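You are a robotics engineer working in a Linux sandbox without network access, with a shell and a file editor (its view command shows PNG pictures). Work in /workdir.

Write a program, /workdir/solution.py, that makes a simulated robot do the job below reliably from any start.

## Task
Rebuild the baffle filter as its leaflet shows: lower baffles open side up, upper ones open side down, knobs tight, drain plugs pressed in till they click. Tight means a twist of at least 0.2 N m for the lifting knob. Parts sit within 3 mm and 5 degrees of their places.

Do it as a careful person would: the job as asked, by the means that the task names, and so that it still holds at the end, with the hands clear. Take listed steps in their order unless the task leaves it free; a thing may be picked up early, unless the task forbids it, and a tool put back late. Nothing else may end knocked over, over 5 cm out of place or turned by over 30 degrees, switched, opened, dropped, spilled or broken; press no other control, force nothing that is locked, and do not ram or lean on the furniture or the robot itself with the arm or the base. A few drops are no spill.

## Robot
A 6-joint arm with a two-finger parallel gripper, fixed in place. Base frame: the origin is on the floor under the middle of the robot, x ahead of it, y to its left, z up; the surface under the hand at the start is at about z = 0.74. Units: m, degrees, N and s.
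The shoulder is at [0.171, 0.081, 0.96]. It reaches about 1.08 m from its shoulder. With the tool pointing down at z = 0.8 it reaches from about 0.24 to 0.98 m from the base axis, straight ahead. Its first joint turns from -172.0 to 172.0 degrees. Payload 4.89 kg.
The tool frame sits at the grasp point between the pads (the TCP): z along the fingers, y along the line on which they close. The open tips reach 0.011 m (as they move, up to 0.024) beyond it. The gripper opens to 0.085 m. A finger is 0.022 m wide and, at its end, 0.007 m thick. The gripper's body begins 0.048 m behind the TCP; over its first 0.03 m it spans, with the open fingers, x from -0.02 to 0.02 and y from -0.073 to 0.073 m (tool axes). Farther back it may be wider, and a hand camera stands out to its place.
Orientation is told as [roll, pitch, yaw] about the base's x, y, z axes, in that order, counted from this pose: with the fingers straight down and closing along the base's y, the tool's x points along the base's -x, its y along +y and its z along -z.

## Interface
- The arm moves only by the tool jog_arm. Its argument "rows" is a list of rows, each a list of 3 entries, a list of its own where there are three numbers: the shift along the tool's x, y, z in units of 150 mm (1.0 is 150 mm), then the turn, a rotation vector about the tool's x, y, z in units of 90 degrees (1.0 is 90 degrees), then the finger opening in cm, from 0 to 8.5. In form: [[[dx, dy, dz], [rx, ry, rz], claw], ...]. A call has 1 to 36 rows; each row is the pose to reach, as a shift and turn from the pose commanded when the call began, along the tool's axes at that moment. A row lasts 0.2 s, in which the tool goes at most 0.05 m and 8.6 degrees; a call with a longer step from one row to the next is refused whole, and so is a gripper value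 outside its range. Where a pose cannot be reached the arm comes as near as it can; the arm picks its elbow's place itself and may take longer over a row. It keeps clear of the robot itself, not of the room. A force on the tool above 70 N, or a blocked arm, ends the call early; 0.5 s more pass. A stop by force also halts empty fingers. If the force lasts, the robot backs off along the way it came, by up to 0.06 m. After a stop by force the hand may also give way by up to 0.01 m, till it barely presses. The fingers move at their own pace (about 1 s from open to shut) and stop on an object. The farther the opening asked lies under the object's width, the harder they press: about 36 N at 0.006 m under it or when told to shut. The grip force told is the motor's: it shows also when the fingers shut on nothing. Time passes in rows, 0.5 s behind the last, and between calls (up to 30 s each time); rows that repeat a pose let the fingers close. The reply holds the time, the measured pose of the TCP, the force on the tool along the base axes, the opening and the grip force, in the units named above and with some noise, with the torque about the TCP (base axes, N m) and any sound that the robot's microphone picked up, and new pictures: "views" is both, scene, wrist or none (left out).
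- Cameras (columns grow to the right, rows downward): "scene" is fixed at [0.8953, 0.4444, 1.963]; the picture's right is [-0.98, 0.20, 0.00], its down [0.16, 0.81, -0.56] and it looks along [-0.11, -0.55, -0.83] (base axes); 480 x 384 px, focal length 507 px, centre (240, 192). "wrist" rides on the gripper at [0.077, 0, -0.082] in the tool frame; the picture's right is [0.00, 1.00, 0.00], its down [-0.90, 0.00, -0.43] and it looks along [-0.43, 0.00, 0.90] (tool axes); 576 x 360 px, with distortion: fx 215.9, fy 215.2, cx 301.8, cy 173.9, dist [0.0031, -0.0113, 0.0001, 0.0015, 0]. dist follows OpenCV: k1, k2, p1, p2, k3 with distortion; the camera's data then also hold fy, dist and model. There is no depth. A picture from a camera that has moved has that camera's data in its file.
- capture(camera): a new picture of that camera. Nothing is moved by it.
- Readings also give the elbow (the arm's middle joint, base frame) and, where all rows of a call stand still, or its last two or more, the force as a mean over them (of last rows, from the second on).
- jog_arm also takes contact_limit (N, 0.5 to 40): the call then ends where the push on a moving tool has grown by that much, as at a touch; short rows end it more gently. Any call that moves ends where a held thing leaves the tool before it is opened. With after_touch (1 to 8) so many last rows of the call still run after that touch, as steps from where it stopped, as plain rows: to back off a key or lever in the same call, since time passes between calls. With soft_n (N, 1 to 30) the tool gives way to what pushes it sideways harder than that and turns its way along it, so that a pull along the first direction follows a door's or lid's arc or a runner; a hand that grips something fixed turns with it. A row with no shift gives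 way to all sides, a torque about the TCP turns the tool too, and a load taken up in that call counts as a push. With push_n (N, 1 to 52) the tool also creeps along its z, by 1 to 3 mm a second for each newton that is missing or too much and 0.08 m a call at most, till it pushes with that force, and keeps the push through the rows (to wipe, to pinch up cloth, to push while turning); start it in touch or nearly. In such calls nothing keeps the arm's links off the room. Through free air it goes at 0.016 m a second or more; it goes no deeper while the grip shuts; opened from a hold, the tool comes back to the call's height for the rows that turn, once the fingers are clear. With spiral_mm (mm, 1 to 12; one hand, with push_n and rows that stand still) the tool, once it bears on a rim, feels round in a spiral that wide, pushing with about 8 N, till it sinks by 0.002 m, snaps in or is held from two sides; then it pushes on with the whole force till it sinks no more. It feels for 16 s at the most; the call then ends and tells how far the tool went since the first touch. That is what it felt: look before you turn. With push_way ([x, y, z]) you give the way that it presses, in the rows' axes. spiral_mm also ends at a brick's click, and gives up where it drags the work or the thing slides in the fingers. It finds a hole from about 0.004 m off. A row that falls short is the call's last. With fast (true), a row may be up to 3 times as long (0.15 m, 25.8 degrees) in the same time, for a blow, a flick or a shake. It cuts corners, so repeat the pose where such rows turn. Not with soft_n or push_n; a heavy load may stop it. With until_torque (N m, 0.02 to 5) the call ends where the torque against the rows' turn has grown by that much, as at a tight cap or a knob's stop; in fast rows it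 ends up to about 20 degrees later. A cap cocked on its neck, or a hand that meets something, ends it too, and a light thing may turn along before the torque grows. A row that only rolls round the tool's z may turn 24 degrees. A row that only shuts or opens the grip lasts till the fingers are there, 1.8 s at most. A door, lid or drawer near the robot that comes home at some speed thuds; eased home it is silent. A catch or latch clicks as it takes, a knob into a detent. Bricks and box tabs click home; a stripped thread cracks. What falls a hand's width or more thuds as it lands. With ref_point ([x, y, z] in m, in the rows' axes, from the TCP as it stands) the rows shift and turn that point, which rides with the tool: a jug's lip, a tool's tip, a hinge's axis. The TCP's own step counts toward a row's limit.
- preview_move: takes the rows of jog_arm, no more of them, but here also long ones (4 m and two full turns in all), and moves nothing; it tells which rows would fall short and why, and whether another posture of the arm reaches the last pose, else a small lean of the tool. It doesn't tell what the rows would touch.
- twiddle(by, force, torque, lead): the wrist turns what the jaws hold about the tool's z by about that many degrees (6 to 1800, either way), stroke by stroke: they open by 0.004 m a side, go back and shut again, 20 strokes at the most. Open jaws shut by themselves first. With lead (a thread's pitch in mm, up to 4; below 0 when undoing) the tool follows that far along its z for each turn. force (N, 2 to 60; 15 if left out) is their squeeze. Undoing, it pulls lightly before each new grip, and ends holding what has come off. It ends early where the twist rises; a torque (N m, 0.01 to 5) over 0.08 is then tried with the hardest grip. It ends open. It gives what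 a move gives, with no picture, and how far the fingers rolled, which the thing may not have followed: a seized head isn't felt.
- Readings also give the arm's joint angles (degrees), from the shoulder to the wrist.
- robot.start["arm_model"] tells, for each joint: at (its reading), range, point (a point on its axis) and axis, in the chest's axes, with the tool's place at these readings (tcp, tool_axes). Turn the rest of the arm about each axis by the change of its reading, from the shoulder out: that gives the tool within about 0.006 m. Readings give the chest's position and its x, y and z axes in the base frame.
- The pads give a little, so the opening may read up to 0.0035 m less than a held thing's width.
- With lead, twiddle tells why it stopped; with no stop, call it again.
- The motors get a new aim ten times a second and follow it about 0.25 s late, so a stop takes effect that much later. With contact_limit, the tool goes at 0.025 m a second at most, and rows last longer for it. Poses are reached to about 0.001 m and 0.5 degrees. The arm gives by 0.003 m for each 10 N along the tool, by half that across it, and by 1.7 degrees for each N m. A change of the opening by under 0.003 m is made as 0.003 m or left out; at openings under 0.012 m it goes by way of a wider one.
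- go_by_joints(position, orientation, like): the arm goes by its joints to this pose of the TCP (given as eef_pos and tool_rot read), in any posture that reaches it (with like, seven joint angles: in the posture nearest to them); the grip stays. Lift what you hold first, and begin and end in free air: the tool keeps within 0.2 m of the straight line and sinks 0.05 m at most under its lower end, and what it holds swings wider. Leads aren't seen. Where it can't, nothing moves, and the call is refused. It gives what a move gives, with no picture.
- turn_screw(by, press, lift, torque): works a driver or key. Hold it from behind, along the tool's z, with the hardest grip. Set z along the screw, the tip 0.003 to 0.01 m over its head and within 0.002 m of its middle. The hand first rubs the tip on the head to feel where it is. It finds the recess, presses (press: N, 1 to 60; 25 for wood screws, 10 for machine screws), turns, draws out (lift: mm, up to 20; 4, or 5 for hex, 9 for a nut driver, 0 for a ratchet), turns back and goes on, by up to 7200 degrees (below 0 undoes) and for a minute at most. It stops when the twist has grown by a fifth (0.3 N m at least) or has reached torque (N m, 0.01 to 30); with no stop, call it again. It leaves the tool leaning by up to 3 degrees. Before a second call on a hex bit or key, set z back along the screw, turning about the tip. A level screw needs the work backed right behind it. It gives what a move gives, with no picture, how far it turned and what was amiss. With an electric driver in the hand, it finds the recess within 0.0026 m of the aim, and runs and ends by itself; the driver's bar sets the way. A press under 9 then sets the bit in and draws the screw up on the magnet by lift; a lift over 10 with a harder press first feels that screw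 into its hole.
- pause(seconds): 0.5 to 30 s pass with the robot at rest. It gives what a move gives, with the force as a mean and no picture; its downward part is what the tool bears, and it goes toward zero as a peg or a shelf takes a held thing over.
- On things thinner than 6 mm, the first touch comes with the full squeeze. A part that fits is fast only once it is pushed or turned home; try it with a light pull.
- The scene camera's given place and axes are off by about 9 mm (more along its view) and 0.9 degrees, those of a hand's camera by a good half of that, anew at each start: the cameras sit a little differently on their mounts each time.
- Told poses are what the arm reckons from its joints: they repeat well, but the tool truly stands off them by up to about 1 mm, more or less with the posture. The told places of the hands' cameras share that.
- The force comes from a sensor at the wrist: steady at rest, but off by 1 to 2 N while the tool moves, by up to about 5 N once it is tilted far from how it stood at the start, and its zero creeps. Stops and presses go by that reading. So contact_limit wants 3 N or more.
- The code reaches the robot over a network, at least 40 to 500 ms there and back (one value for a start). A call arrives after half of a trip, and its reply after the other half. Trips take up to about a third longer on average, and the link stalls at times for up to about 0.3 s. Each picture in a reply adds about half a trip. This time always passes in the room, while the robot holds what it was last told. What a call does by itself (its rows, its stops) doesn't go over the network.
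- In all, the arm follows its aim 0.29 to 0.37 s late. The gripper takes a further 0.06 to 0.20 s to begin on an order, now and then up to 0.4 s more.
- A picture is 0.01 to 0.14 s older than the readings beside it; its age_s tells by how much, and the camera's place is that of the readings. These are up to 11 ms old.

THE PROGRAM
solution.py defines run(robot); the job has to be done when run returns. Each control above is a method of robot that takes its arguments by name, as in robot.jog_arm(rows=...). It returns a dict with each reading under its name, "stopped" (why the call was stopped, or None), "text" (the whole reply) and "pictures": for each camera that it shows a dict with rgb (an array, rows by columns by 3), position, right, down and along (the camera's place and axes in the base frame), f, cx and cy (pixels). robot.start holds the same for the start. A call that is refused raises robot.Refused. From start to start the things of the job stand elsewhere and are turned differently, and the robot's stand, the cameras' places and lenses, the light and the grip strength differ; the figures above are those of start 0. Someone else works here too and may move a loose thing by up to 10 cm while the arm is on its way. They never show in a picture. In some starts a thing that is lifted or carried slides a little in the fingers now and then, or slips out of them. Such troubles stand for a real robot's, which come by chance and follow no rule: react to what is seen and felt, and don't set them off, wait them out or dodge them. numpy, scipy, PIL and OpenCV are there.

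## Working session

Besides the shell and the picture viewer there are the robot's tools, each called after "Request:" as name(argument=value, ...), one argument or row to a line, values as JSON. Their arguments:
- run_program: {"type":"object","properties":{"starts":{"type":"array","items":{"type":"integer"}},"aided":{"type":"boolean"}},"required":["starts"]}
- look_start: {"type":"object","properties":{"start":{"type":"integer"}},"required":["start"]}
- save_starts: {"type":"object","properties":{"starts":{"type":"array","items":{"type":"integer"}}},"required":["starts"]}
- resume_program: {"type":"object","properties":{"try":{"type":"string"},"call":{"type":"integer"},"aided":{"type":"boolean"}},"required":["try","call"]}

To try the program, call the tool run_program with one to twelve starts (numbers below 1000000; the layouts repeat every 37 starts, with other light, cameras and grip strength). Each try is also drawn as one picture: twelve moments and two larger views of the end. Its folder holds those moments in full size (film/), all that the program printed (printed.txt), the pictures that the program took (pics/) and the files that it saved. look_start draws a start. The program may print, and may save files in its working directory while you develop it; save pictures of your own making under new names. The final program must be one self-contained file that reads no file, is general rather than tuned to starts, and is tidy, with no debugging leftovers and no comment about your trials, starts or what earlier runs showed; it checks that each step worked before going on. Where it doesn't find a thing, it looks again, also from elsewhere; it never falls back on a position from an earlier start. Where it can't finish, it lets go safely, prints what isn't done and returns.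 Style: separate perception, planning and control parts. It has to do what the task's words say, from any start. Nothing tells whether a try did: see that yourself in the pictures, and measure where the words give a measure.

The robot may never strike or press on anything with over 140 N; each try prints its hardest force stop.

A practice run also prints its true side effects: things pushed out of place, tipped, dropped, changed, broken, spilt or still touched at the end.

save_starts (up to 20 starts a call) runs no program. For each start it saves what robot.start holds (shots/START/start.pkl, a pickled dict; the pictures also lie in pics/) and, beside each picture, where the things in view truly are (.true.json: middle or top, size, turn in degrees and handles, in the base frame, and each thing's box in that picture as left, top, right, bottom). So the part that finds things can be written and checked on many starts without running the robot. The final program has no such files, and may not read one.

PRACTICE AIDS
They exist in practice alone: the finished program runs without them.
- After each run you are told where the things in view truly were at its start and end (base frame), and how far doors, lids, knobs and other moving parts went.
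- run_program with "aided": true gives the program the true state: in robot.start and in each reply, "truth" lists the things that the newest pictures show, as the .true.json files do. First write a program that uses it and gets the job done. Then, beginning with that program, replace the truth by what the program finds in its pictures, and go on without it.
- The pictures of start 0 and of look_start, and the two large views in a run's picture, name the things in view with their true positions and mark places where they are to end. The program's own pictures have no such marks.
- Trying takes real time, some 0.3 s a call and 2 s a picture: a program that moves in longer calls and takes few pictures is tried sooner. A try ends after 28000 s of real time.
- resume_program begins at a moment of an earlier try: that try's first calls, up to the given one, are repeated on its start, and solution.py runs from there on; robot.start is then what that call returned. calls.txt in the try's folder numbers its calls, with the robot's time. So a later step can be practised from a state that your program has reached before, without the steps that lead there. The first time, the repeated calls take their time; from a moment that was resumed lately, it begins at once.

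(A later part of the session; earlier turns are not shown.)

```bash
cd /workdir && cat src/g_* src/h_*
```

```text
# =====================================================================================
# Planning
# =====================================================================================

Posture = namedtuple("Posture", "reachable roll zero_roll joints")


class Kinematics:
    """The arm's posture for a tool pose: three parallel joints, a wrist set off to the side, a roll joint."""

    SIDE_OFFSET, WRIST_LINK, HAND_LENGTH = 0.134, 0.100, 0.242
    SPAN = (0.25, 0.808)
    ROLL_LIMIT = 170

    def __init__(self, start):
        self.shoulder = np.add(start["chest position"], start["arm_model"]["point"][0])

    def posture(self, tools, slack=0):
        """Whether the poses can be reached, their last joint's angle and zero, and the wrist joints' places.

        With slack 1 the margins of reach are given up, as is fine for poses that are only passed through.
        """
        along, tool_x = tools[..., :3, 2], tools[..., :3, 0]
        wrist = tools[..., :3, 3] - self.HAND_LENGTH * along - self.shoulder
        radius = np.hypot(wrist[..., 0], wrist[..., 1])
        base = np.arctan2(wrist[..., 1], wrist[..., 0]) - np.arcsin(self.SIDE_OFFSET / np.maximum(radius, 0.15))
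        side = np.stack([-np.sin(base), np.cos(base), np.zeros_like(base)], -1)
        zero_roll = unit(np.cross(side, along))
        link = wrist + self.WRIST_LINK * zero_roll
        forearm = link - self.SIDE_OFFSET * side
        span = np.linalg.norm(forearm, axis=-1)
        roll = np.degrees(np.arctan2(dot(np.cross(zero_roll, tool_x), along), dot(zero_roll, tool_x)))
        reachable = ((span > self.SPAN[0]) & (span < self.SPAN[1] + 6 * MM * slack) & (radius > 0.38 - 0.08 * slack)
                     & (np.abs(roll) < self.ROLL_LIMIT + 4 * slack) & (np.abs(dot(side, along)) < 0.9))
        return Posture(reachable, roll, zero_roll, np.stack([wrist, link, forearm], -2) + self.shoulder)

    def blend(self, start, goal, fractions):
        """Poses on the straight way between two, turned so that the last joint never passes its stop."""
        fractions = np.asarray(fractions)[:, None]
        tools = start + fractions[..., None] * (goal - start)
        along = tools[:, :3, 2] = unit(tools[:, :3, 2])
        first, last = self.posture(np.stack([start, goal])).roll
        roll, zero = np.radians(first + fractions * (last - first)), self.posture(tools).zero_roll
        tools[:, :3, 0] = zero * np.cos(roll) + np.cross(along, zero) * np.sin(roll)
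        tools[:, :3, 1] = np.cross(along, tools[:, :3, 0])
        return tools

    def radius(self, positions):
        return np.linalg.norm((positions - self.shoulder)[..., :2], axis=-1)


def surface_points(solids, spacing):
    """Points along the edges and the face diagonals of convex solids (mm in, metres out)."""
    points = []
    for corners in map(np.asarray, solids):
        for i, j in {tuple(sorted(pair)) for face in ConvexHull(corners).simplices for pair in zip(face, np.roll(face, 1))}:
            count = int(np.linalg.norm(corners[i] - corners[j]) / spacing) + 2
            points.append(np.linspace(corners[i], corners[j], count))
    points = np.vstack(points)
    return points[np.unique(np.round(points / (spacing / 2)), axis=0, return_index=True)[1]] * MM


@lru_cache(maxsize=None)
def hand_points(opening_mm):
    """Points on the fingertips and on the rest of the hand, in the tool's axes."""
    fingers = finger_solids(opening_mm * MM)
    tips = surface_points(fingers[:4], 4)
    tips = np.vstack([tips[tips[:, 2] > tip_depth(opening_mm * MM) - 30 * MM], np.vstack(fingers[:2]) * MM])
    return tips, surface_points(fingers[4:] + PALM + KNUCKLES + HAND_CAMERA + HAND_BLOCK, 24)


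JOINT_BALL = 0.068 * unit(np.array([p for p in product((-1, 0, 1), (-1, 0, 1), (-1, 0)) if any(p)], float))


class Terrain:
    """The height of everything that the arm can run into, on a millimetre grid over the bench."""

    CORNER, CELLS = np.array([-0.50, -0.70]), (950, 1450)

    def __init__(self, bench, things):
        self.bench, self.into_bench = bench, inverse(bench)
        layer = np.full(self.CELLS, -MAT_THICKNESS, np.float32)
        solids = [carry(self.into_bench @ thing.pose, corners)
                  for thing in (Thing(MAT, bench), *things) for corners in thing.shape.corners]
        for corners in sorted(solids, key=lambda corners: corners[:, 2].max()):
            outline = np.round((corners[:, 1::-1] - self.CORNER[::-1]) / MM).astype(np.int32)
            cv2.fillConvexPoly(layer, cv2.convexHull(outline), float(corners[:, 2].max()))
        self.heights = np.maximum(layer, self.room())

    @classmethod
    @lru_cache(maxsize=None)
    def room(cls):
        """Table, leaflet and walls."""
        x, y = (cls.CORNER[k] + np.arange(cls.CELLS[k]) * MM for k in (0, 1))
        x, y = x[:, None], y[None]
        leaflet = np.clip((x - LEAFLET_FOOT) * LEAFLET_SLOPE, 0, 0.275) * (np.abs(y) < LEAFLET_SIDE)
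        return np.where((x > BACK_WALL) | (y < RIGHT_WALL), 3.0, leaflet - MAT_THICKNESS).astype(np.float32)

    @cached_property
    def tight(self):
        return cv2.dilate(self.heights, np.ones((3, 3), np.uint8))

    @cached_property
    def wide(self):
        return cv2.dilate(self.heights, np.ones((19, 19), np.uint8))

    @cached_property
    def room_around(self):
        """Each cell's distance from the nearest thing, step or table edge."""
        level = self.heights[::3, ::3]
        steps = cv2.morphologyEx(level, cv2.MORPH_GRADIENT, np.ones((3, 3), np.uint8)) > MM
        free = (level < MM) & ~steps
        free[:int((TABLE_FRONT - self.CORNER[0]) / MM / 3)] = False
        free[:, int((TABLE_LEFT - self.CORNER[1]) / MM / 3):] = False
        room = cv2.distanceTransform(free.astype(np.uint8), cv2.DIST_L2, 3) * 3 * MM
        return room.repeat(3, 0).repeat(3, 1)

    def read(self, grid, points):
        """A grid's values under points given in the bench's axes."""
        i, j = (np.clip(((points[..., k] - self.CORNER[k]) / MM + 0.5).astype(int), 0, self.CELLS[k] - 1) for k in (0, 1))
        return grid[i, j]

    def under(self, grid, points):
        return self.read(grid, carry(self.into_bench, points))

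    def height_under(self, points):
        return self.under(self.heights, points) + self.bench[2, 3]

    def gap(self, grid, poses, points, floor=-1.0):
        """For each pose, the least height of its points over a grid."""
        poses = self.into_bench @ poses
        placed = points @ poses[:, :3, :3].transpose(0, 2, 1) + poses[:, None, :3, 3]
        return (placed[..., 2] - np.maximum(self.read(grid, placed), floor)).min(1)


class Space:
    """Where the arm can be, and how it gets there. With a margin under 1 the hand may brush things."""

    TRAVEL_GAP = 14 * MM
    UNSEEN = 20 * MM    # on its way the hand stays over anything this high that may have been put down

    def __init__(self, kinematics, terrain, margin=1):
        self.kinematics, self.terrain = kinematics, terrain
        self.tip_gap, self.bulk_gap = 1.2 * MM * margin, 4 * MM * margin

    def joint_gap(self, posture):
        balls = make_pose(posture.joints.reshape(-1, 3))
        return self.terrain.gap(self.terrain.wide, balls, JOINT_BALL).reshape(-1, 3).min(1)

    def fits(self, tools, openings):
        """Which tool poses can be reached without touching anything, at each of the given openings."""
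        terrain = self.terrain
        posture = self.kinematics.posture(tools)
        good = posture.reachable & (self.joint_gap(posture) > self.bulk_gap)
        for opening in openings:
            tip_points, bulk_points = hand_points(round(opening / MM))
            good[good] = terrain.gap(terrain.tight, tools[good], tip_points) > self.tip_gap
            good[good] = terrain.gap(terrain.wide, tools[good], bulk_points) > self.bulk_gap
        return good

    def shortfall(self, tools, width):
        """How far each pose has to be raised for the fingertips to clear, shut on a part and opened from it."""
        gaps = [self.terrain.gap(self.terrain.tight, tools, hand_points(round(opening / MM))[0])
                for opening in (width, release_opening(width))]
        return np.maximum(self.tip_gap + 0.01 * MM - np.min(gaps, axis=0), 0)

    def lift_needed(self, tools, opening, load=()):
        """How far each pose has to be raised to be safe for travel."""
        points = np.vstack([*hand_points(round(opening / MM)), *load])
        gaps = self.terrain.gap(self.terrain.wide, tools, points, floor=self.UNSEEN)
        return np.maximum(self.TRAVEL_GAP - np.minimum(gaps, self.joint_gap(self.kinematics.posture(tools))), 0)

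    def arch(self, start, goal, opening, load):
        """The straight way between two poses, bent up over what lies between; None if that fails.

        The way may begin too near to a wall or to the end of the arm's reach, as long as it leaves at once.
        """
        fractions = np.linspace(0, 1, 49)
        tools = self.kinematics.blend(start, goal, fractions)
        lift, leaving = self.lift_needed(tools, opening, load), fractions < 0.08
        lift[leaving & (lift > 0.2)] = 0
        if lift.max() > 0.2:
            return None
        corners = np.r_[np.c_[fractions, lift], [(0, -1), (1, -1)]]
        top = np.sort([i for i in ConvexHull(corners).vertices if i < len(lift)])
        tools[:, 2, 3] += np.interp(fractions, fractions[top], lift[top])
        return tools if self.kinematics.posture(tools[~leaving], slack=1).reachable.all() else None

    def route(self, start, goal, opening, load=()):
        """Legs of poses that lead clear of everything from start to goal; near a wall by way of the middle."""
        arches = [self.arch(start, goal, opening, load)]
        if arches[0] is None:
            middle = carry(self.terrain.bench, (-0.1, 0, 0.16))
            stops = [start, *(self.upright_at(middle, pose) for pose in (start, goal)), goal]
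            arches = [self.arch(a, b, opening, load) for a, b in zip(stops, stops[1:])]
            if any(arch is None for arch in arches):
                return None
        legs, here = [], start
        for arch in arches:
            legs += [np.stack([here, arch[0]]), arch]
            here = arch[-1]
        return legs + [np.stack([here, goal])]

    def upright_at(self, position, like):
        """The pose at a position with the fingers down and the last joint as in another pose."""
        upright = make_pose(position) @ FINGERS_DOWN
        return upright @ spin("z", self.kinematics.posture(like).roll - self.kinematics.posture(upright).roll)

    def viewpoint(self, points, lens, start, yaws=range(0, 360, 15), tried=()):
        """A free tool pose from which the hand's camera sees the points whole, steeply and from near by.

        `lens` is a view taken with the tool at the origin; `tried` are camera places to keep away from.
        """
        middle = points.mean(0)
        axes = np.array([spin("z", yaw) @ FINGERS_DOWN @ spin("y", pitch) for yaw in yaws for pitch in range(0, 49, 12)])
        rays = unit(np.array([(0, row, 1) for row in (-0.4, -0.25, -0.1)])) @ lens.camera[:3, :3].T
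        aims = (lens.eye + np.multiply.outer((0.17, 0.21, 0.25, 0.3, 0.35, 0.41), rays)).reshape(-1, 3)
        tools = (shift(*middle) @ axes[:, None] @ make_pose(-aims)).reshape(-1, 4, 4)
        local = (points - tools[:, None, :3, 3]) @ tools[:, :3, :3]
        missed = 1 - lens.sample(lens.clear, lens.project(local)).mean(1)
        sights = (tools @ lens.camera)[:, :3, 3] - middle
        turn = self.kinematics.posture(tools).roll - self.kinematics.posture(start).roll
        costs = (40 * missed + np.linalg.norm(sights, axis=1) / 0.06 + (angle_between(sights, UP) / 20) ** 2
                 + np.abs(turn) / 120 + distance(tools, start) / 0.5)
        for eye in tried:
            costs += 10 * (angle_between(sights, eye - middle) < 22)
        for chunk in np.array_split(tools[np.argsort(costs)], 20):
            chunk = chunk[self.fits(chunk, [FULLY_OPEN])]
            for tool in chunk[self.lift_needed(chunk, FULLY_OPEN) == 0][:3]:
                if self.route(start, tool, FULLY_OPEN) is not None:
                    return tool
        return None


# A place in the frame for one part. `poses` are the part's equivalent poses there, in the frame's axes.
# It is lined up `hover` above them, comes to rest `rest` above them, and may be let go `drop` higher still.
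# A part that is stopped more than `play` above its rest has missed the seat.
# In a picture of the filled seat, the part's edges show better by `lead` than those that it should hide.
Seat = namedtuple("Seat", "name kind poses hover play rest drop lead")


def seat_at(name, kind, place, orientation, turns, hover, play, rest=0, drop=0, lead=0.15):
    poses = shift(*np.multiply(place, MM)) @ spin("z", np.array(turns, float)) @ orientation
    return Seat(name, kind, poses, hover * MM, play * MM, rest * MM, drop * MM, lead)


ANY_TURN = range(0, 360, 15)
SEATS = (
    [seat_at(f"lower baffle {k + 1}", BAFFLE, (46 * k - 115, 0, 13), np.eye(4), (90, 270), 48, 6, drop=12)
     for k in range(6)]
    + [seat_at(f"upper baffle {k + 1}", BAFFLE, (46 * k - 92, 0, 21), spin("x", 180), (90, 270), 40, 3.5, lead=0.5)
       for k in range(5)]
    + [seat_at(f"keeper bar {k + 1}", BAR, (0, 86.3 * side, 33.4), np.eye(4), [90 - 90 * side], 28, 5, lead=0.25)
       for k, side in enumerate((1, -1))]
    + [seat_at(f"knob {k + 1}", KNOB, (0, 94 * side, 56.8), np.eye(4), ANY_TURN, 18, 2.5, rest=5.6)
       for k, side in enumerate((1, -1))]
    + [seat_at(f"drain plug {k + 1}", PLUG, (147.4 * side, 0, 28.1), np.eye(4), ANY_TURN, 25, 2.3, rest=5.5)
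       for k, side in enumerate((1, -1))])

LEAN_AT_SEAT = {BAFFLE: 13, BAR: 13, KNOB: 4, PLUG: 36}
BITE = {BAFFLE: 3.5 * MM, BAR: 4 * MM, KNOB: 5.5 * MM, PLUG: 3.5 * MM}    # from a grip's middle to the fingertips
EMPTY = 0.7 * MM    # jaws that shut further than this hold nothing
PLUG_TOP = 6.1 * MM
THREAD_PITCH = 1 * MM
TIGHT = 0.3    # N m; the leaflet asks for at least 0.2
LOOK_BACK = 65 * MM    # how far behind a grasp the hand stops for a last look

# A way to close the jaws on a part: a pose with y across the grip, its width, and the tool's allowed rolls.
Grip = namedtuple("Grip", "pose width rolls cost")

# A tool pose with the opening to come in with, and the part's pose in the tool's axes once the jaws are shut.
Grasp = namedtuple("Grasp", "tool opening width held cost")

# Taking a part to a tool pose, at its seat or (seat is None) at a free spot.
Move = namedtuple("Move", "part grasp tool seat cost")


def grip_pose(middle, across, inward=-UP):
    inward = unit(inward - across * dot(inward, across))
    return make_pose(middle, np.c_[np.cross(across, inward), across, inward])


def grips_on(part):
    """Across the head or end to end for a round part; across a long one, or on one wall of a trough."""
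    size, (_, y, z) = part.shape.size, part.pose[:3, :3].T
    if part.kind.round:
        if abs(z[2]) > 0.9:
            return [Grip(grip_pose(part.position, unit(np.cross(z, way[:3, 0]))), size[0], [0], 0)
                    for way in spin("z", range(0, 180, 15))]
        across = [Grip(grip_pose(part.position + z * higher * MM, unit(np.cross(z, UP))), size[0], range(-30, 31, 15), higher / 4)
                  for higher in (0, 1.5)]
        return [*across, Grip(grip_pose(part.position - z * 4.5 * MM, z), size[2], [0, 12, -12], 4)]
    if abs(z[2]) < 0.5:
        return []
    up, grips = z * np.sign(z[2]), []
    for along in np.array([0, 10, -10, 25, -25, 45, -45]) * MM:
        middle = carry(part.pose, (along, 0, 0)) + up * (size[2] / 2 - BITE[part.kind])
        grips.append(Grip(grip_pose(middle, y, -up), size[1], [0, 10, -10], 0))
        if part.kind is BAFFLE and z[2] > 0:
            grips += [Grip(grip_pose(middle + y * side, y, -up), 1.3 * MM, range(-48, 49, 8), 4)
                      for side in (14.35 * MM, -14.35 * MM)]
    return grips


def grasps_on(part):
    """Every grasp worth trying, as stacks, whatever is in the way."""
    pitches = [0, 12, -12, 24, -24, 36, -33] + ([48, 57, 60] if part.kind.round else [])
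    stacks = []
    for grip in grips_on(part):
        asides = (0, 5.5, -5.5) if part.kind.round else [0]
        choices = product((0, 180), grip.rolls, pitches, asides, (0, 1.5, 3), (16, 10, 7))
        flip, roll, pitch, aside, shallow, room = np.array(list(choices)).T
        corner = -np.sign(pitch) * np.minimum(np.abs(pitch) / 9, 5.5)
        pad = np.clip(corner + aside, -5.5, 5.5) * MM
        hand = spin("y", pitch) @ shift(-pad, 0, BITE[part.kind] - tip_depth(grip.width))
        deeper = 0 if part.kind.round else grip.width / 2 * np.sin(np.radians(np.abs(roll)))
        start = grip.pose @ shift(z=deeper - shallow * MM) @ spin("z", flip)
        tool, held = start @ spin("x", roll) @ hand, inverse(start @ hand) @ part.pose
        cost = (grip.cost + np.abs(roll) / 10 + np.abs(pitch) / 30 + np.abs(aside) / 5 + shallow / 1.5 + (16 - room) / 5
                + angle_between(tool[:, :3, 2], -UP) / 30)
        if not part.kind.round:
            under_camera = part.shape.size[0] / 2 + held[:, 0, 3] - 0.075
            cost += np.abs(held[:, 0, 3]) / 0.05 + np.abs(under_camera) / 0.03
        opening = np.maximum(grip.width + room * MM, 12.5 * MM)
        stacks.append(Grasp(tool, opening, np.full(len(tool), grip.width), held, cost))
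    return Grasp(*map(np.concatenate, zip(*stacks))) if stacks else None


def release_opening(width):
    return max(width + 7 * MM, 12.5 * MM)


def tool_for(goal, held, kind, tool):
    """The tool pose nearest to `tool` that brings a held part to one of the goal's equivalent poses."""
    now = tool @ held
    if kind.round:
        return make_pose(goal[0, :3, 3], aligning(now[:3, 2], goal[0, :3, 2]) @ now[:3, :3]) @ inverse(held)
    return goal[turn_between(goal, now).argmin()] @ inverse(held)


def first(moves):
    return next((move for move in moves if move is not None), None)


class Planner:
    """Chooses how a part gets to its seat: straight there, or first to a free spot where it lies better."""

    def __init__(self, kinematics, stock, start, failures=(), margin=1):
        self.kinematics, self.stock, self.start, self.failures = kinematics, stock, start, failures
        self.crowded = Space(kinematics, stock.terrain(), margin)
        self.without = lru_cache(lambda part: Space(kinematics, stock.terrain(without=part), margin))

    def turning(self, tools, start):
        return np.abs(self.kinematics.posture(tools).roll - self.kinematics.posture(start).roll) / 240

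    def free_grasps(self, part, free, crowded, wanted):
        """The wanted grasps that the hand can come to and shut in, the cheapest first."""
        every = grasps_on(part)
        if every is None:
            return
        costs = every.cost + self.turning(every.tool, self.start) + distance(every.tool, self.start) / 0.6
        for failure in self.failures:
            costs += 3 * ((distance(every.tool, failure) < 6 * MM) & (turn_between(every.tool, failure) < 10))
        order = np.argsort(costs)
        order = order[(wanted(every.held) & self.kinematics.posture(every.tool).reachable)[order]]
        for chunk in np.array_split(order, len(order) // 60 + 1):
            good = np.zeros(len(chunk), bool)
            for opening, width in set(zip(every.opening[chunk], every.width[chunk])):
                alike = (every.opening[chunk] == opening) & (every.width[chunk] == width)
                tools = every.tool[chunk[alike]]
                checks = [free.fits(tools, [width]), crowded.fits(tools, [opening])]
                checks += [crowded.fits(tools @ shift(z=-back), [opening]) for back in (LOOK_BACK, LOOK_BACK / 2)]
                good[alike] = np.all(checks, axis=0) & self.kinematics.posture(raised(tools, 0.04), slack=1).reachable
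            for i in chunk[good]:
                yield Grasp(every.tool[i], every.opening[i], every.width[i], every.held[i], costs[i])

    def cheapest(self, part, grasps, space, seat, placings):
        """The best pairing of a grasp with one of its placings, which are (tool poses, costs)."""
        best, holds = None, Counter()
        for grasp in grasps:
            if best is not None and grasp.cost + 0.5 > best.cost or len(holds) > 120:
                break
            hold = tuple(np.round(grasp.held[:3, 2:] * (10, 500)).flat)
            holds[hold] += 1
            if holds[hold] > (1 if best is None else 4):
                continue
            tools, costs = placings(grasp)
            costs = costs + grasp.cost + self.turning(tools, grasp.tool) + angle_between(tools[:, :3, 2], -UP) / 30
            good = self.kinematics.posture(raised(tools, 0.05)).reachable
            good &= self.kinematics.posture(tools @ shift(z=-LOOK_BACK), slack=1).reachable
            good[good] = space.fits(tools[good], [grasp.width, release_opening(grasp.width)])
            if good.any() and (best is None or costs[good].min() < best.cost):
                best = Move(part, grasp, tools[good][costs[good].argmin()], seat, costs[good].min())
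        return best

    def to_seat(self, part, seat, free, crowded):
        goals = raised(self.stock.frame.pose @ seat.poses, seat.rest)
        upward = goals[0, 2, :3]

        def wanted(held):
            return angle_between(held[:, :3, :3] @ upward, -UP) <= LEAN_AT_SEAT[part.kind]

        def placings(grasp):
            tools = goals @ inverse(grasp.held)
            drops = np.minimum(free.shortfall(tools, grasp.width), seat.drop)
            return raised(tools, drops), drops / 0.01

        return self.cheapest(part, self.free_grasps(part, free, crowded, wanted), free, seat, placings)

    def resting_poses(self, part, way, terrain):
        """Poses, lying that way, on up to three level spots with room for the part and the hand."""
        grid = np.mgrid[TABLE_FRONT:BACK_WALL:0.02, RIGHT_WALL:TABLE_LEFT:0.02, 0:1].reshape(3, -1).T
        grid[:, 2] = terrain.read(terrain.heights, grid)
        turns, length = spin("z", range(0, 360, 30)), 0 if part.kind.round else part.shape.size[0]
        spine = np.multiply.outer(np.linspace(-length / 2, length / 2, 7), turns[:, :3, 0])
        room = terrain.read(terrain.room_around, grid[:, None, None] + spine).min(1) - (0.04 if part.kind.round else 0.028)
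        spots = carry(terrain.bench, grid)
        costs = (np.linalg.norm(spots - part.position, axis=1) / 0.25 - np.minimum(room.max(1), 0.05) / 0.015
                 + (np.abs(self.kinematics.radius(spots) - 0.62) / 0.13) ** 2 - 2 * grid[:, 2] / MAT_THICKNESS)
        chosen = []
        for i in np.argsort(costs):
            if len(chosen) < 3 and room[i].max() > 0 and all(np.linalg.norm(grid[i] - grid[j]) > 0.12 for j in chosen):
                chosen.append(i)
        height = -(part.shape.points @ way[2, :3]).min()
        return [terrain.bench @ shift(*grid[i] + UP * height) @ turn @ way for i in chosen for turn in turns[room[i] > 0]]

    def to_spot(self, part, goals, free, grasps=None, drop=0):
        """A move that lets the part go at most `drop` over one of these poses; a round part may be spun about its axis."""
        if not goals:
            return None
        goals, upward = np.array(goals), goals[0][2, :3]
        rolls_over = part.kind.round and abs(upward[2]) < 0.5

        def spins(held):
            """The turn about its axis that leaves a lying part with the tool above it."""
            if not rolls_over:
                return np.broadcast_to(np.eye(4), held.shape)
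            back = -held[..., 2, :3]
            return spin("z", np.degrees(np.arctan2(upward[1], upward[0]) - np.arctan2(back[..., 1], back[..., 0])))

        def wanted(held):
            return angle_between((held @ inverse(spins(held)))[:, :3, :3] @ upward, -UP) <= 46

        def placings(grasp):
            tools = goals @ spins(grasp.held) @ inverse(grasp.held)
            drops = np.minimum(free.shortfall(tools, grasp.width), drop) if drop else np.zeros(len(tools))
            return raised(tools, drops), np.arange(len(goals)) / len(goals) + drops / 0.003

        return self.cheapest(part, grasps or self.free_grasps(part, free, self.crowded, wanted), free, None, placings)

    def staged(self, part, seat):
        """A move to a free spot that brings the part nearer to a pose from which it can be seated."""
        free = self.without(part)
        if not part.kind.round:
            return self.to_spot(part, self.resting_poses(part, make_pose(axes=seat.poses[0, :3, :3]), free.terrain), free)
        lying = self.resting_poses(part, spin("y", 90), free.terrain)
        if part.kind is KNOB:
            upright = self.resting_poses(part, np.eye(4), free.terrain)
            move = self.to_spot(part, upright, free)
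            if move is not None:
                return move
            handy = [pose for pose in lying[:12] if self.to_spot(replace(part, pose=pose), upright, free)]
        else:
            onward = [(self.to_seat(replace(part, pose=pose), seat, free, free), pose) for pose in lying[:24]]
            onward = sorted((each for each in onward if each[0] is not None), key=lambda each: each[0].cost)
            handy = [pose for _, pose in onward]
        return first(self.to_spot(part, goals, free, drop=drop) for drop in (0, 6 * MM) for goals in (handy, lying))

    def put_away(self, part, grasp):
        """A move that sets a part that is in the jaws down on a free spot, the way up that it nearest has."""
        now = replace(part, pose=grasp.tool @ grasp.held)
        ways = [np.eye(4), spin("x", 180)] + ([spin("y", 90)] if part.kind.round else [])
        as_it_is = spin("z", -heading(now.pose)) @ make_pose(axes=now.pose[:3, :3])
        return first(self.to_spot(now, self.resting_poses(now, way, self.crowded.terrain), self.crowded, [grasp], 15 * MM)
                     for way in (min(ways, key=lambda way: abs(way[2, 2] - now.pose[2, 2])), as_it_is))

    def plan(self, parts, seat):
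        """The next move toward filling a seat with one of these parts, or None."""
        parts = sorted(parts, key=lambda part: self.kinematics.radius(part.position))
        moves = []
        for part in parts:
            move = self.to_seat(part, seat, self.without(part), self.crowded)
            if move is not None:
                moves.append(move)
                if move.cost < 3:
                    break
        return min(moves, key=lambda move: move.cost, default=None) or first(self.staged(part, seat) for part in parts)


def next_move(kinematics, stock, start, failures, parts, seat):
    """The planner's move, with smaller margins only where none is found otherwise."""
    return first(Planner(kinematics, stock, start, failures, margin).plan(parts, seat) for margin in (1, 0, -1.5))
```

```bash
cd /workdir && cat src/m_*; sed -n 1,230p src/t_*
```

```text
# =====================================================================================
# Control
# =====================================================================================

class Interrupted(Exception):
    """A move ended before its goal."""


def paced(poses, stride, turn, eased=False):
    """One pose a row along a chain of poses, at a mean stride and turn for each row."""
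    efforts = np.maximum(distance(poses[:-1], poses[1:]) / stride, turn_between(poses[:-1], poses[1:]) / turn)
    marks = np.r_[0, np.cumsum(efforts + 1e-9)]
    if marks[-1] < 0.004:
        return []
    count = int(np.ceil(marks[-1]))
    shares = np.arange(1, count + 1) / count
    if eased:
        shares = shares * shares * (3 - 2 * shares)
    rows = []
    for place in np.interp(shares * marks[-1], marks, np.arange(len(poses))):
        i = min(int(place), len(poses) - 2)
        rows.append(nudged(poses[i], step_between(poses[i], poses[i + 1]) * (place - i)))
    return rows


class Arm:
    """Sends poses to the robot and keeps track of the pose last commanded."""

    GIVE = 0.4 * MM    # for each newton along the tool, at the most

    def __init__(self, robot):
        self.robot, self.reading = robot, robot.start
        self.aim, self.opening = self.tool, min(robot.start["gripper_width"], FULLY_OPEN)

    @property
    def tool(self):
        return tool_pose(self.reading)

    @property
    def width(self):
        return self.reading["gripper_width"]

    @property
    def roll(self):
        return self.reading["joint angles"][-1]

    def jog(self, rows, **options):
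        """One call; rows are (shift, rotation vector, opening) from the commanded pose, in the tool's axes."""
        table = [[[float(x) / 0.15 for x in move], [float(x) / 90 for x in turn], float(opening) * 100]
                 for move, turn, opening in rows]
        self.reading = self.robot.jog_arm(rows=table, **options)
        move, turn, self.opening = rows[-1]
        self.aim = self.aim @ make_pose(move, Rotation.from_rotvec(turn, degrees=True).as_matrix())
        if not self.reading["stopped"] and "out of reach" in self.reading["text"]:
            self.reading = {**self.reading, "stopped": "the arm fell short"}
        if self.reading["stopped"]:
            self.aim = self.tool
        return self.reading

    def follow(self, steps, picture=False, **options):
        """Go through (pose, opening) steps, a row each. Tells why it stopped early, or None."""
        steps = list(steps) + [steps[-1]] * (2 if picture else 0)
        while steps:
            rows, into_tool = [], inverse(self.aim)
            while steps and len(rows) < 36 and (not rows or turn_between(self.aim, steps[0][0]) < 150):
                pose, opening = steps.pop(0)
                local = into_tool @ pose
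                rows.append((local[:3, 3], Rotation.from_matrix(local[:3, :3]).as_rotvec(degrees=True), opening))
            views = {"views": "wrist"} if picture and not steps else {}
            if self.jog(rows, **options, **views)["stopped"]:
                return self.reading["stopped"]
        return None

    def travel(self, legs, opening=None, picture=False):
        """Go along legs through free air; the fingers change to the opening on the way."""
        opening = self.opening if opening is None else opening
        poses = [pose for leg in legs for pose in paced(leg, 0.05, 14, eased=True)] or [legs[-1][-1]]
        stop = self.follow([(pose, opening) for pose in poses], picture, fast=True)
        if stop:
            raise Interrupted(stop)
        self.true_up()

    def true_up(self):
        """In free air, draw the reckoned aim toward the measured pose; all the way if it is turned noticeably."""
        turn = 1 if turn_between(self.aim, self.tool) > 0.7 else 0.3
        self.aim = nudged(self.aim, step_between(self.aim, self.tool) * (0.8, 0.8, 0.8, turn, turn, turn))

    def line(self, poses, stride, opening=None):
        """Steps along straight lines from the commanded pose through the given ones."""
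        opening = self.opening if opening is None else opening
        legs = [paced(np.stack(pair), stride, 6) for pair in zip([self.aim, *poses], poses)]
        return [(pose, opening) for leg in legs for pose in leg] or [(poses[-1], opening)]

    def feel(self, poses, force):
        """Creep through the poses till something pushes back; tells whether it did."""
        return self.follow(self.line(poses, 5 * MM), contact_limit=force) is not None

    def lift(self, height):
        self.follow(self.line([raised(self.aim, height)], 0.02))

    def grip(self, opening):
        self.follow([(self.aim, opening)])
        return self.width

    def hold_still(self):
        """Stand still for a picture."""
        if self.follow([(self.aim, self.opening)], picture=True):
            self.follow([(self.aim, self.opening)], picture=True)

    def wind(self, to_roll, opening, advance=0.0, **options):
        """Roll the tool about its z till the last joint reads this angle. Tells why it stopped early, or None."""
        angle = to_roll - self.roll
        shares = np.linspace(0, 1, int(abs(angle) / 23.5) + 2)
        rows = [((0, 0, advance * angle / 360 * share), (0, 0, angle * share), opening) for share in shares]
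        return self.jog(rows if opening != self.opening else rows[1:], **options)["stopped"]

    def twist(self, degrees):
        """Turn the tool a little about its z; gives the torque that resists the turn."""
        self.jog([((0, 0, 0), (0, 0, degrees), self.opening)])
        return -self.tool[:3, 2] @ self.reading["torque"]

    def press(self, force, **options):
        """Press straight down with this force and ease off again."""
        still, down = [((0, 0, 0), (0, 0, 0), self.opening)], [float(x) for x in -self.tool[2, :3]]
        if not self.jog(still * 14, push_n=force, push_way=down, **options)["stopped"]:
            self.jog(still * 6, push_n=1, push_way=down)
        self.aim = self.tool

    def bear_down(self, home, force):
        """Aim so far under a pose that the arm's give presses with this force there; a snap cannot make it overshoot."""
        self.follow(self.line([raised(home, -force * self.GIVE)], 1.5 * MM))


# =====================================================================================
# Job
# =====================================================================================

class Setback(Exception):
    """A step did not work and may be tried again."""


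class Blocked(Setback):
    """A part does not go into its seat."""


class NoWay(Setback):
    """The arm cannot get from where it is to where it should go."""


class Stuck(Exception):
    """The job cannot go on."""


# Stretches of the bench (x range, y range) that the hand's camera takes in at one look.
USUAL_PLACES = [((-0.22, 0.27), (0.18, 0.48)), ((0.03, 0.2), (-0.18, 0.18)),
                ((-0.25, 0.25), (-0.42, -0.15)), ((-0.3, 0.33), (-0.6, -0.38))]
OTHER_PLACES = [((0.1, 0.35), (-0.55, -0.22)), ((-0.42, -0.15), (-0.58, -0.2)), ((-0.42, -0.15), (-0.2, 0.2)),
                ((-0.42, -0.15), (0.2, 0.58)), ((-0.2, 0.15), (0.4, 0.6)), ((0.1, 0.35), (0.22, 0.58)),
                ((-0.2, 0.08), (-0.24, 0.24))]


class Scout:
    """Takes the hand about the bench and keeps the stock up to date from what its camera sees."""

    def __init__(self, robot):
        self.robot, self.arm = robot, Arm(robot)
        self.camera, self.kinematics = WristCamera(robot.start), Kinematics(robot.start)
        self.stock = None
        self.eyes = defaultdict(list)

    def space(self, margin=1):
        return Space(self.kinematics, self.stock.terrain(), margin)

    def view(self):
        return self.camera.view(self.arm.reading)

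    def travel(self, goal, opening=None, load=(), space=None, picture=False):
        width = self.arm.width if opening is None else max(opening, self.arm.width)
        legs = (space or self.space()).route(self.arm.aim, goal, width, load)
        if legs is None:
            self.arm.lift(0.03)
            inward = unit((self.stock.frame.position - self.arm.aim[:3, 3]) * (1, 1, 0)) if self.stock else UP
            self.arm.feel([shift(*inward * 0.04) @ self.arm.aim], 10)
            raise NoWay("there is no free way")
        self.arm.travel(legs, opening, picture)

    def go(self, goal, opening=None, load=(), space=None):
        """Travel to a pose and give the view from there."""
        self.travel(goal, opening, load, space, picture=True)
        return self.view()

    def look_at(self, points, space=None, **wishes):
        """A view of the points, or None if the camera cannot get to see them."""
        space = space or self.space()
        goal = space.viewpoint(points, self.camera.lens, self.arm.aim, **wishes)
        return None if goal is None else self.go(goal, FULLY_OPEN, space=space)

    def look_over(self, place):
        """A view of a stretch of the bench, each time from another side."""
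        view = self.look_at(carry(self.stock.bench, level_grid(*place)), tried=self.eyes[place])
        if view is not None:
            self.eyes[place].append(view.eye)
        return view

    def find_bench(self):
        picture = self.robot.start["pictures"]["scene"]
        for _ in range(3):
            bench = find_bench([View(picture, told_camera(picture))], shift(0.55, 0, TABLE_HEIGHT + MAT_THICKNESS),
                               (0.7, 1.1), range(0, 180, 3))
            if bench is not None:
                return bench
            self.arm.travel([np.stack([self.arm.aim, raised(self.arm.aim, 0.05) @ shift(x=0.08)])])
            picture = self.robot.capture(camera="scene")["pictures"]["scene"]
        raise Stuck("the mat is not in sight")

    def find_frame(self, bench):
        """Look at the frame from several sides, which also shows how the camera sits. Gives its pose and the views."""
        space, views, sightings = Space(self.kinematics, Terrain(bench, [])), [], []
        over_frame = bench @ shift(x=-0.065)
        for count, side in enumerate((None, 90, 0, -90, -45, 45, 0, 90, 0, -90)):
            outline = carry(over_frame, level_grid((-0.11, 0.11), (-0.17, 0.17)))
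            view = self.view() if side is None else self.look_at(outline, space, yaws=[heading(bench) + side])
            sighting = None if view is None else find_frame(view, bench)
            if sighting is not None:
                views, sightings = [*views[-3:], view], [*sightings[-3:], sighting]
                over_frame = sighting @ spin("z", 90)
            if len(views) >= 3 and count % 3 == 0:
                frame = self.camera.calibrate(views, sightings)
                if frame is not None:
                    return frame, views
        raise Stuck("the frame is not found")

    def survey(self):
        bench = self.find_bench()
        frame, frame_views = self.find_frame(bench)
        self.stock = Stock(bench, frame)
        views = [view for view in map(self.look_over, USUAL_PLACES[::-1]) if view is not None]
        closer = find_bench(frame_views + views, bench, (0.3, 0.56), np.arange(-4, 4.1, 0.5))
        self.stock.bench = bench if closer is None else closer
        for view in sorted(views, key=lambda view: abs(carry(inverse(bench), view.eye)[1])):
            self.stock.update(view)

    def search(self, seat, near):
        """Look about, nearest places first, till a part for the seat turns up that was not known."""
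        self.stock.doubt(seat.kind)
        known = self.stock.suited(seat)
        x, y, _ = carry(inverse(self.stock.bench), near)
        around = ((x - 0.13, min(x + 0.13, BACK_WALL)), (max(y - 0.13, RIGHT_WALL), y + 0.13))
        places = sorted(USUAL_PLACES + OTHER_PLACES, key=lambda place: np.linalg.norm(np.mean(place, 1) - (x, y)))
        for place in [around, *places]:
            with suppress(NoWay, Interrupted):
                view = self.look_over(place)
                if view is not None:
                    self.stock.update(view)
            if any(part not in known for part in self.stock.suited(seat)):
                return

    def inspect(self, seat, near, tried=()):
        """Look whether a part lies in the seat, or astray near a point. Gives the camera's place."""
        stock, (x, y, _) = self.stock, carry(inverse(self.stock.bench), near)
        view = self.look_at(carry(stock.bench, level_grid((x - 0.11, x + 0.11), (y - 0.11, y + 0.11))), tried=tried)
        if view is None:
            return near
        if not stock.track_frame(view) and in_sight(view, stock.frame) > 0.25:
            self.refind_frame()
        if stock.track_frame(view) and stock.shows_filled([view], seat):
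            stock.filled.append(seat)
        else:
            count = stock.count(seat.kind)
            stock.update(view)
            if stock.count(seat.kind) <= count:
                stock.find_stray(seat.kind, view, near)
        return view.eye

    def retrieve(self, seat, near):
        """Find a part that was lost near a point: there from several sides, then on the frame, then anywhere."""
        count, eyes = self.stock.count(seat.kind), []
        for place in (near, near, self.stock.frame.position, near):
            eyes.append(self.inspect(seat, place, eyes))
            if self.stock.count(seat.kind) > count:
                return
        self.search(seat, near)

    def refind_frame(self, held=(), load=()):
        """Rise above the mat and look for the frame, which may have been moved."""
        space = self.space()
        for x, y in ((-0.15, 0), (-0.15, 0.1), (-0.15, -0.1), (-0.03, 0)):
            above = space.upright_at(carry(self.stock.bench, (x, y, 0.24)), self.arm.aim)
            self.arm.lift(max(above[2, 3] - self.arm.aim[2, 3], 0))
            view = self.go(above, load=load)
            if self.stock.refind_frame(view, [Thing(part.shape, view.hand.pose @ part.pose) for part in held]):
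                return


class Fitter:
    """Picks parts up and brings them to their seats."""

    TRIES = 14

    def __init__(self, scout):
        self.scout, self.arm, self.stock = scout, scout.arm, scout.stock
        self.failures, self.last_seen, self.vain_pulls = [], {}, 0
        self.counted = 0    # how many parts of the kind in work were known before the move
        self.held = self.grasp = None    # the part in the jaws, posed in the tool's axes, and how it was taken

    @property
    def load(self):
        return [carry(self.held.pose, self.held.shape.points[::5])]

    def plan(self, parts, seat):
        return next_move(self.scout.kinematics, self.stock, self.arm.aim, self.failures, parts, seat)

    def choose(self, seat):
        """The next move for a seat, with a stray part first; if no known part allows one, look for more."""
        strays = [part for part in self.stock.loose if part is self.stock.stray and part.kind is seat.kind]
        move = self.plan(strays, seat) or self.plan(self.stock.suited(seat), seat)
        if move is None:
            self.scout.search(seat, self.last_seen.get(seat.kind, self.stock.frame.position))
            move = self.plan(self.stock.suited(seat), seat)
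        if move is None:
            raise Setback(f"no {seat.kind.name} is found that the hand can take")
        self.counted = min(self.stock.count(seat.kind), seat.kind.count)
        return move

    def approach(self, move, seat):
        """Come up to the part and measure it from near by. Gives the move as it then has to be."""
        part = move.part
        for _ in range(4):
            self.last_seen[part.kind], self.grasp = part.position, move.grasp
            self.stock.update(self.scout.go(move.grasp.tool @ shift(z=-LOOK_BACK), move.grasp.opening), part)
            if part in self.stock.loose and not self.stock.well_measured(part):
                view = self.scout.look_at(carry(part.pose, part.shape.points[::20]), tried=[part.views[0].eye])
                if view is not None:
                    self.stock.update(view, part)
            if part not in self.stock.loose or part not in (*self.stock.suited(seat), self.stock.stray):
                self.failures.append(move.grasp.tool)
                raise Setback(f"the {part.kind.name} is not as it was seen")
            move = self.plan([part], seat)
            if move is None:
                raise Setback(f"the {part.kind.name} cannot be taken")
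            behind = move.grasp.tool @ shift(z=-LOOK_BACK)
            if distance(behind, self.arm.aim) < 0.03 and turn_between(behind, self.arm.aim) < 20:
                return move
        self.scout.go(behind, move.grasp.opening)
        return move

    def pick(self, move):
        arm, grasp = self.arm, move.grasp
        behind = grasp.tool @ shift(z=-LOOK_BACK)
        move.part.views = ()    # the fingers may shift it
        if grasp.opening != arm.opening or distance(behind, arm.aim) > 4 * MM:
            arm.follow(arm.line([behind], 0.02, grasp.opening))
        if arm.feel([grasp.tool @ shift(z=-LOOK_BACK / 2), grasp.tool], 5):
            if distance(arm.tool, grasp.tool) > 3 * MM:
                self.failures.append(grasp.tool)
                arm.follow(arm.line([behind], 0.02))
                raise Setback(f"the fingers met something beside the {move.part.kind.name}")
            arm.lift(0.5 * MM)
        short = (inverse(arm.tool) @ grasp.tool)[:3, 3] * (1, 0, 1)
        arm.grip(0)
        if not self.grips(grasp):
```

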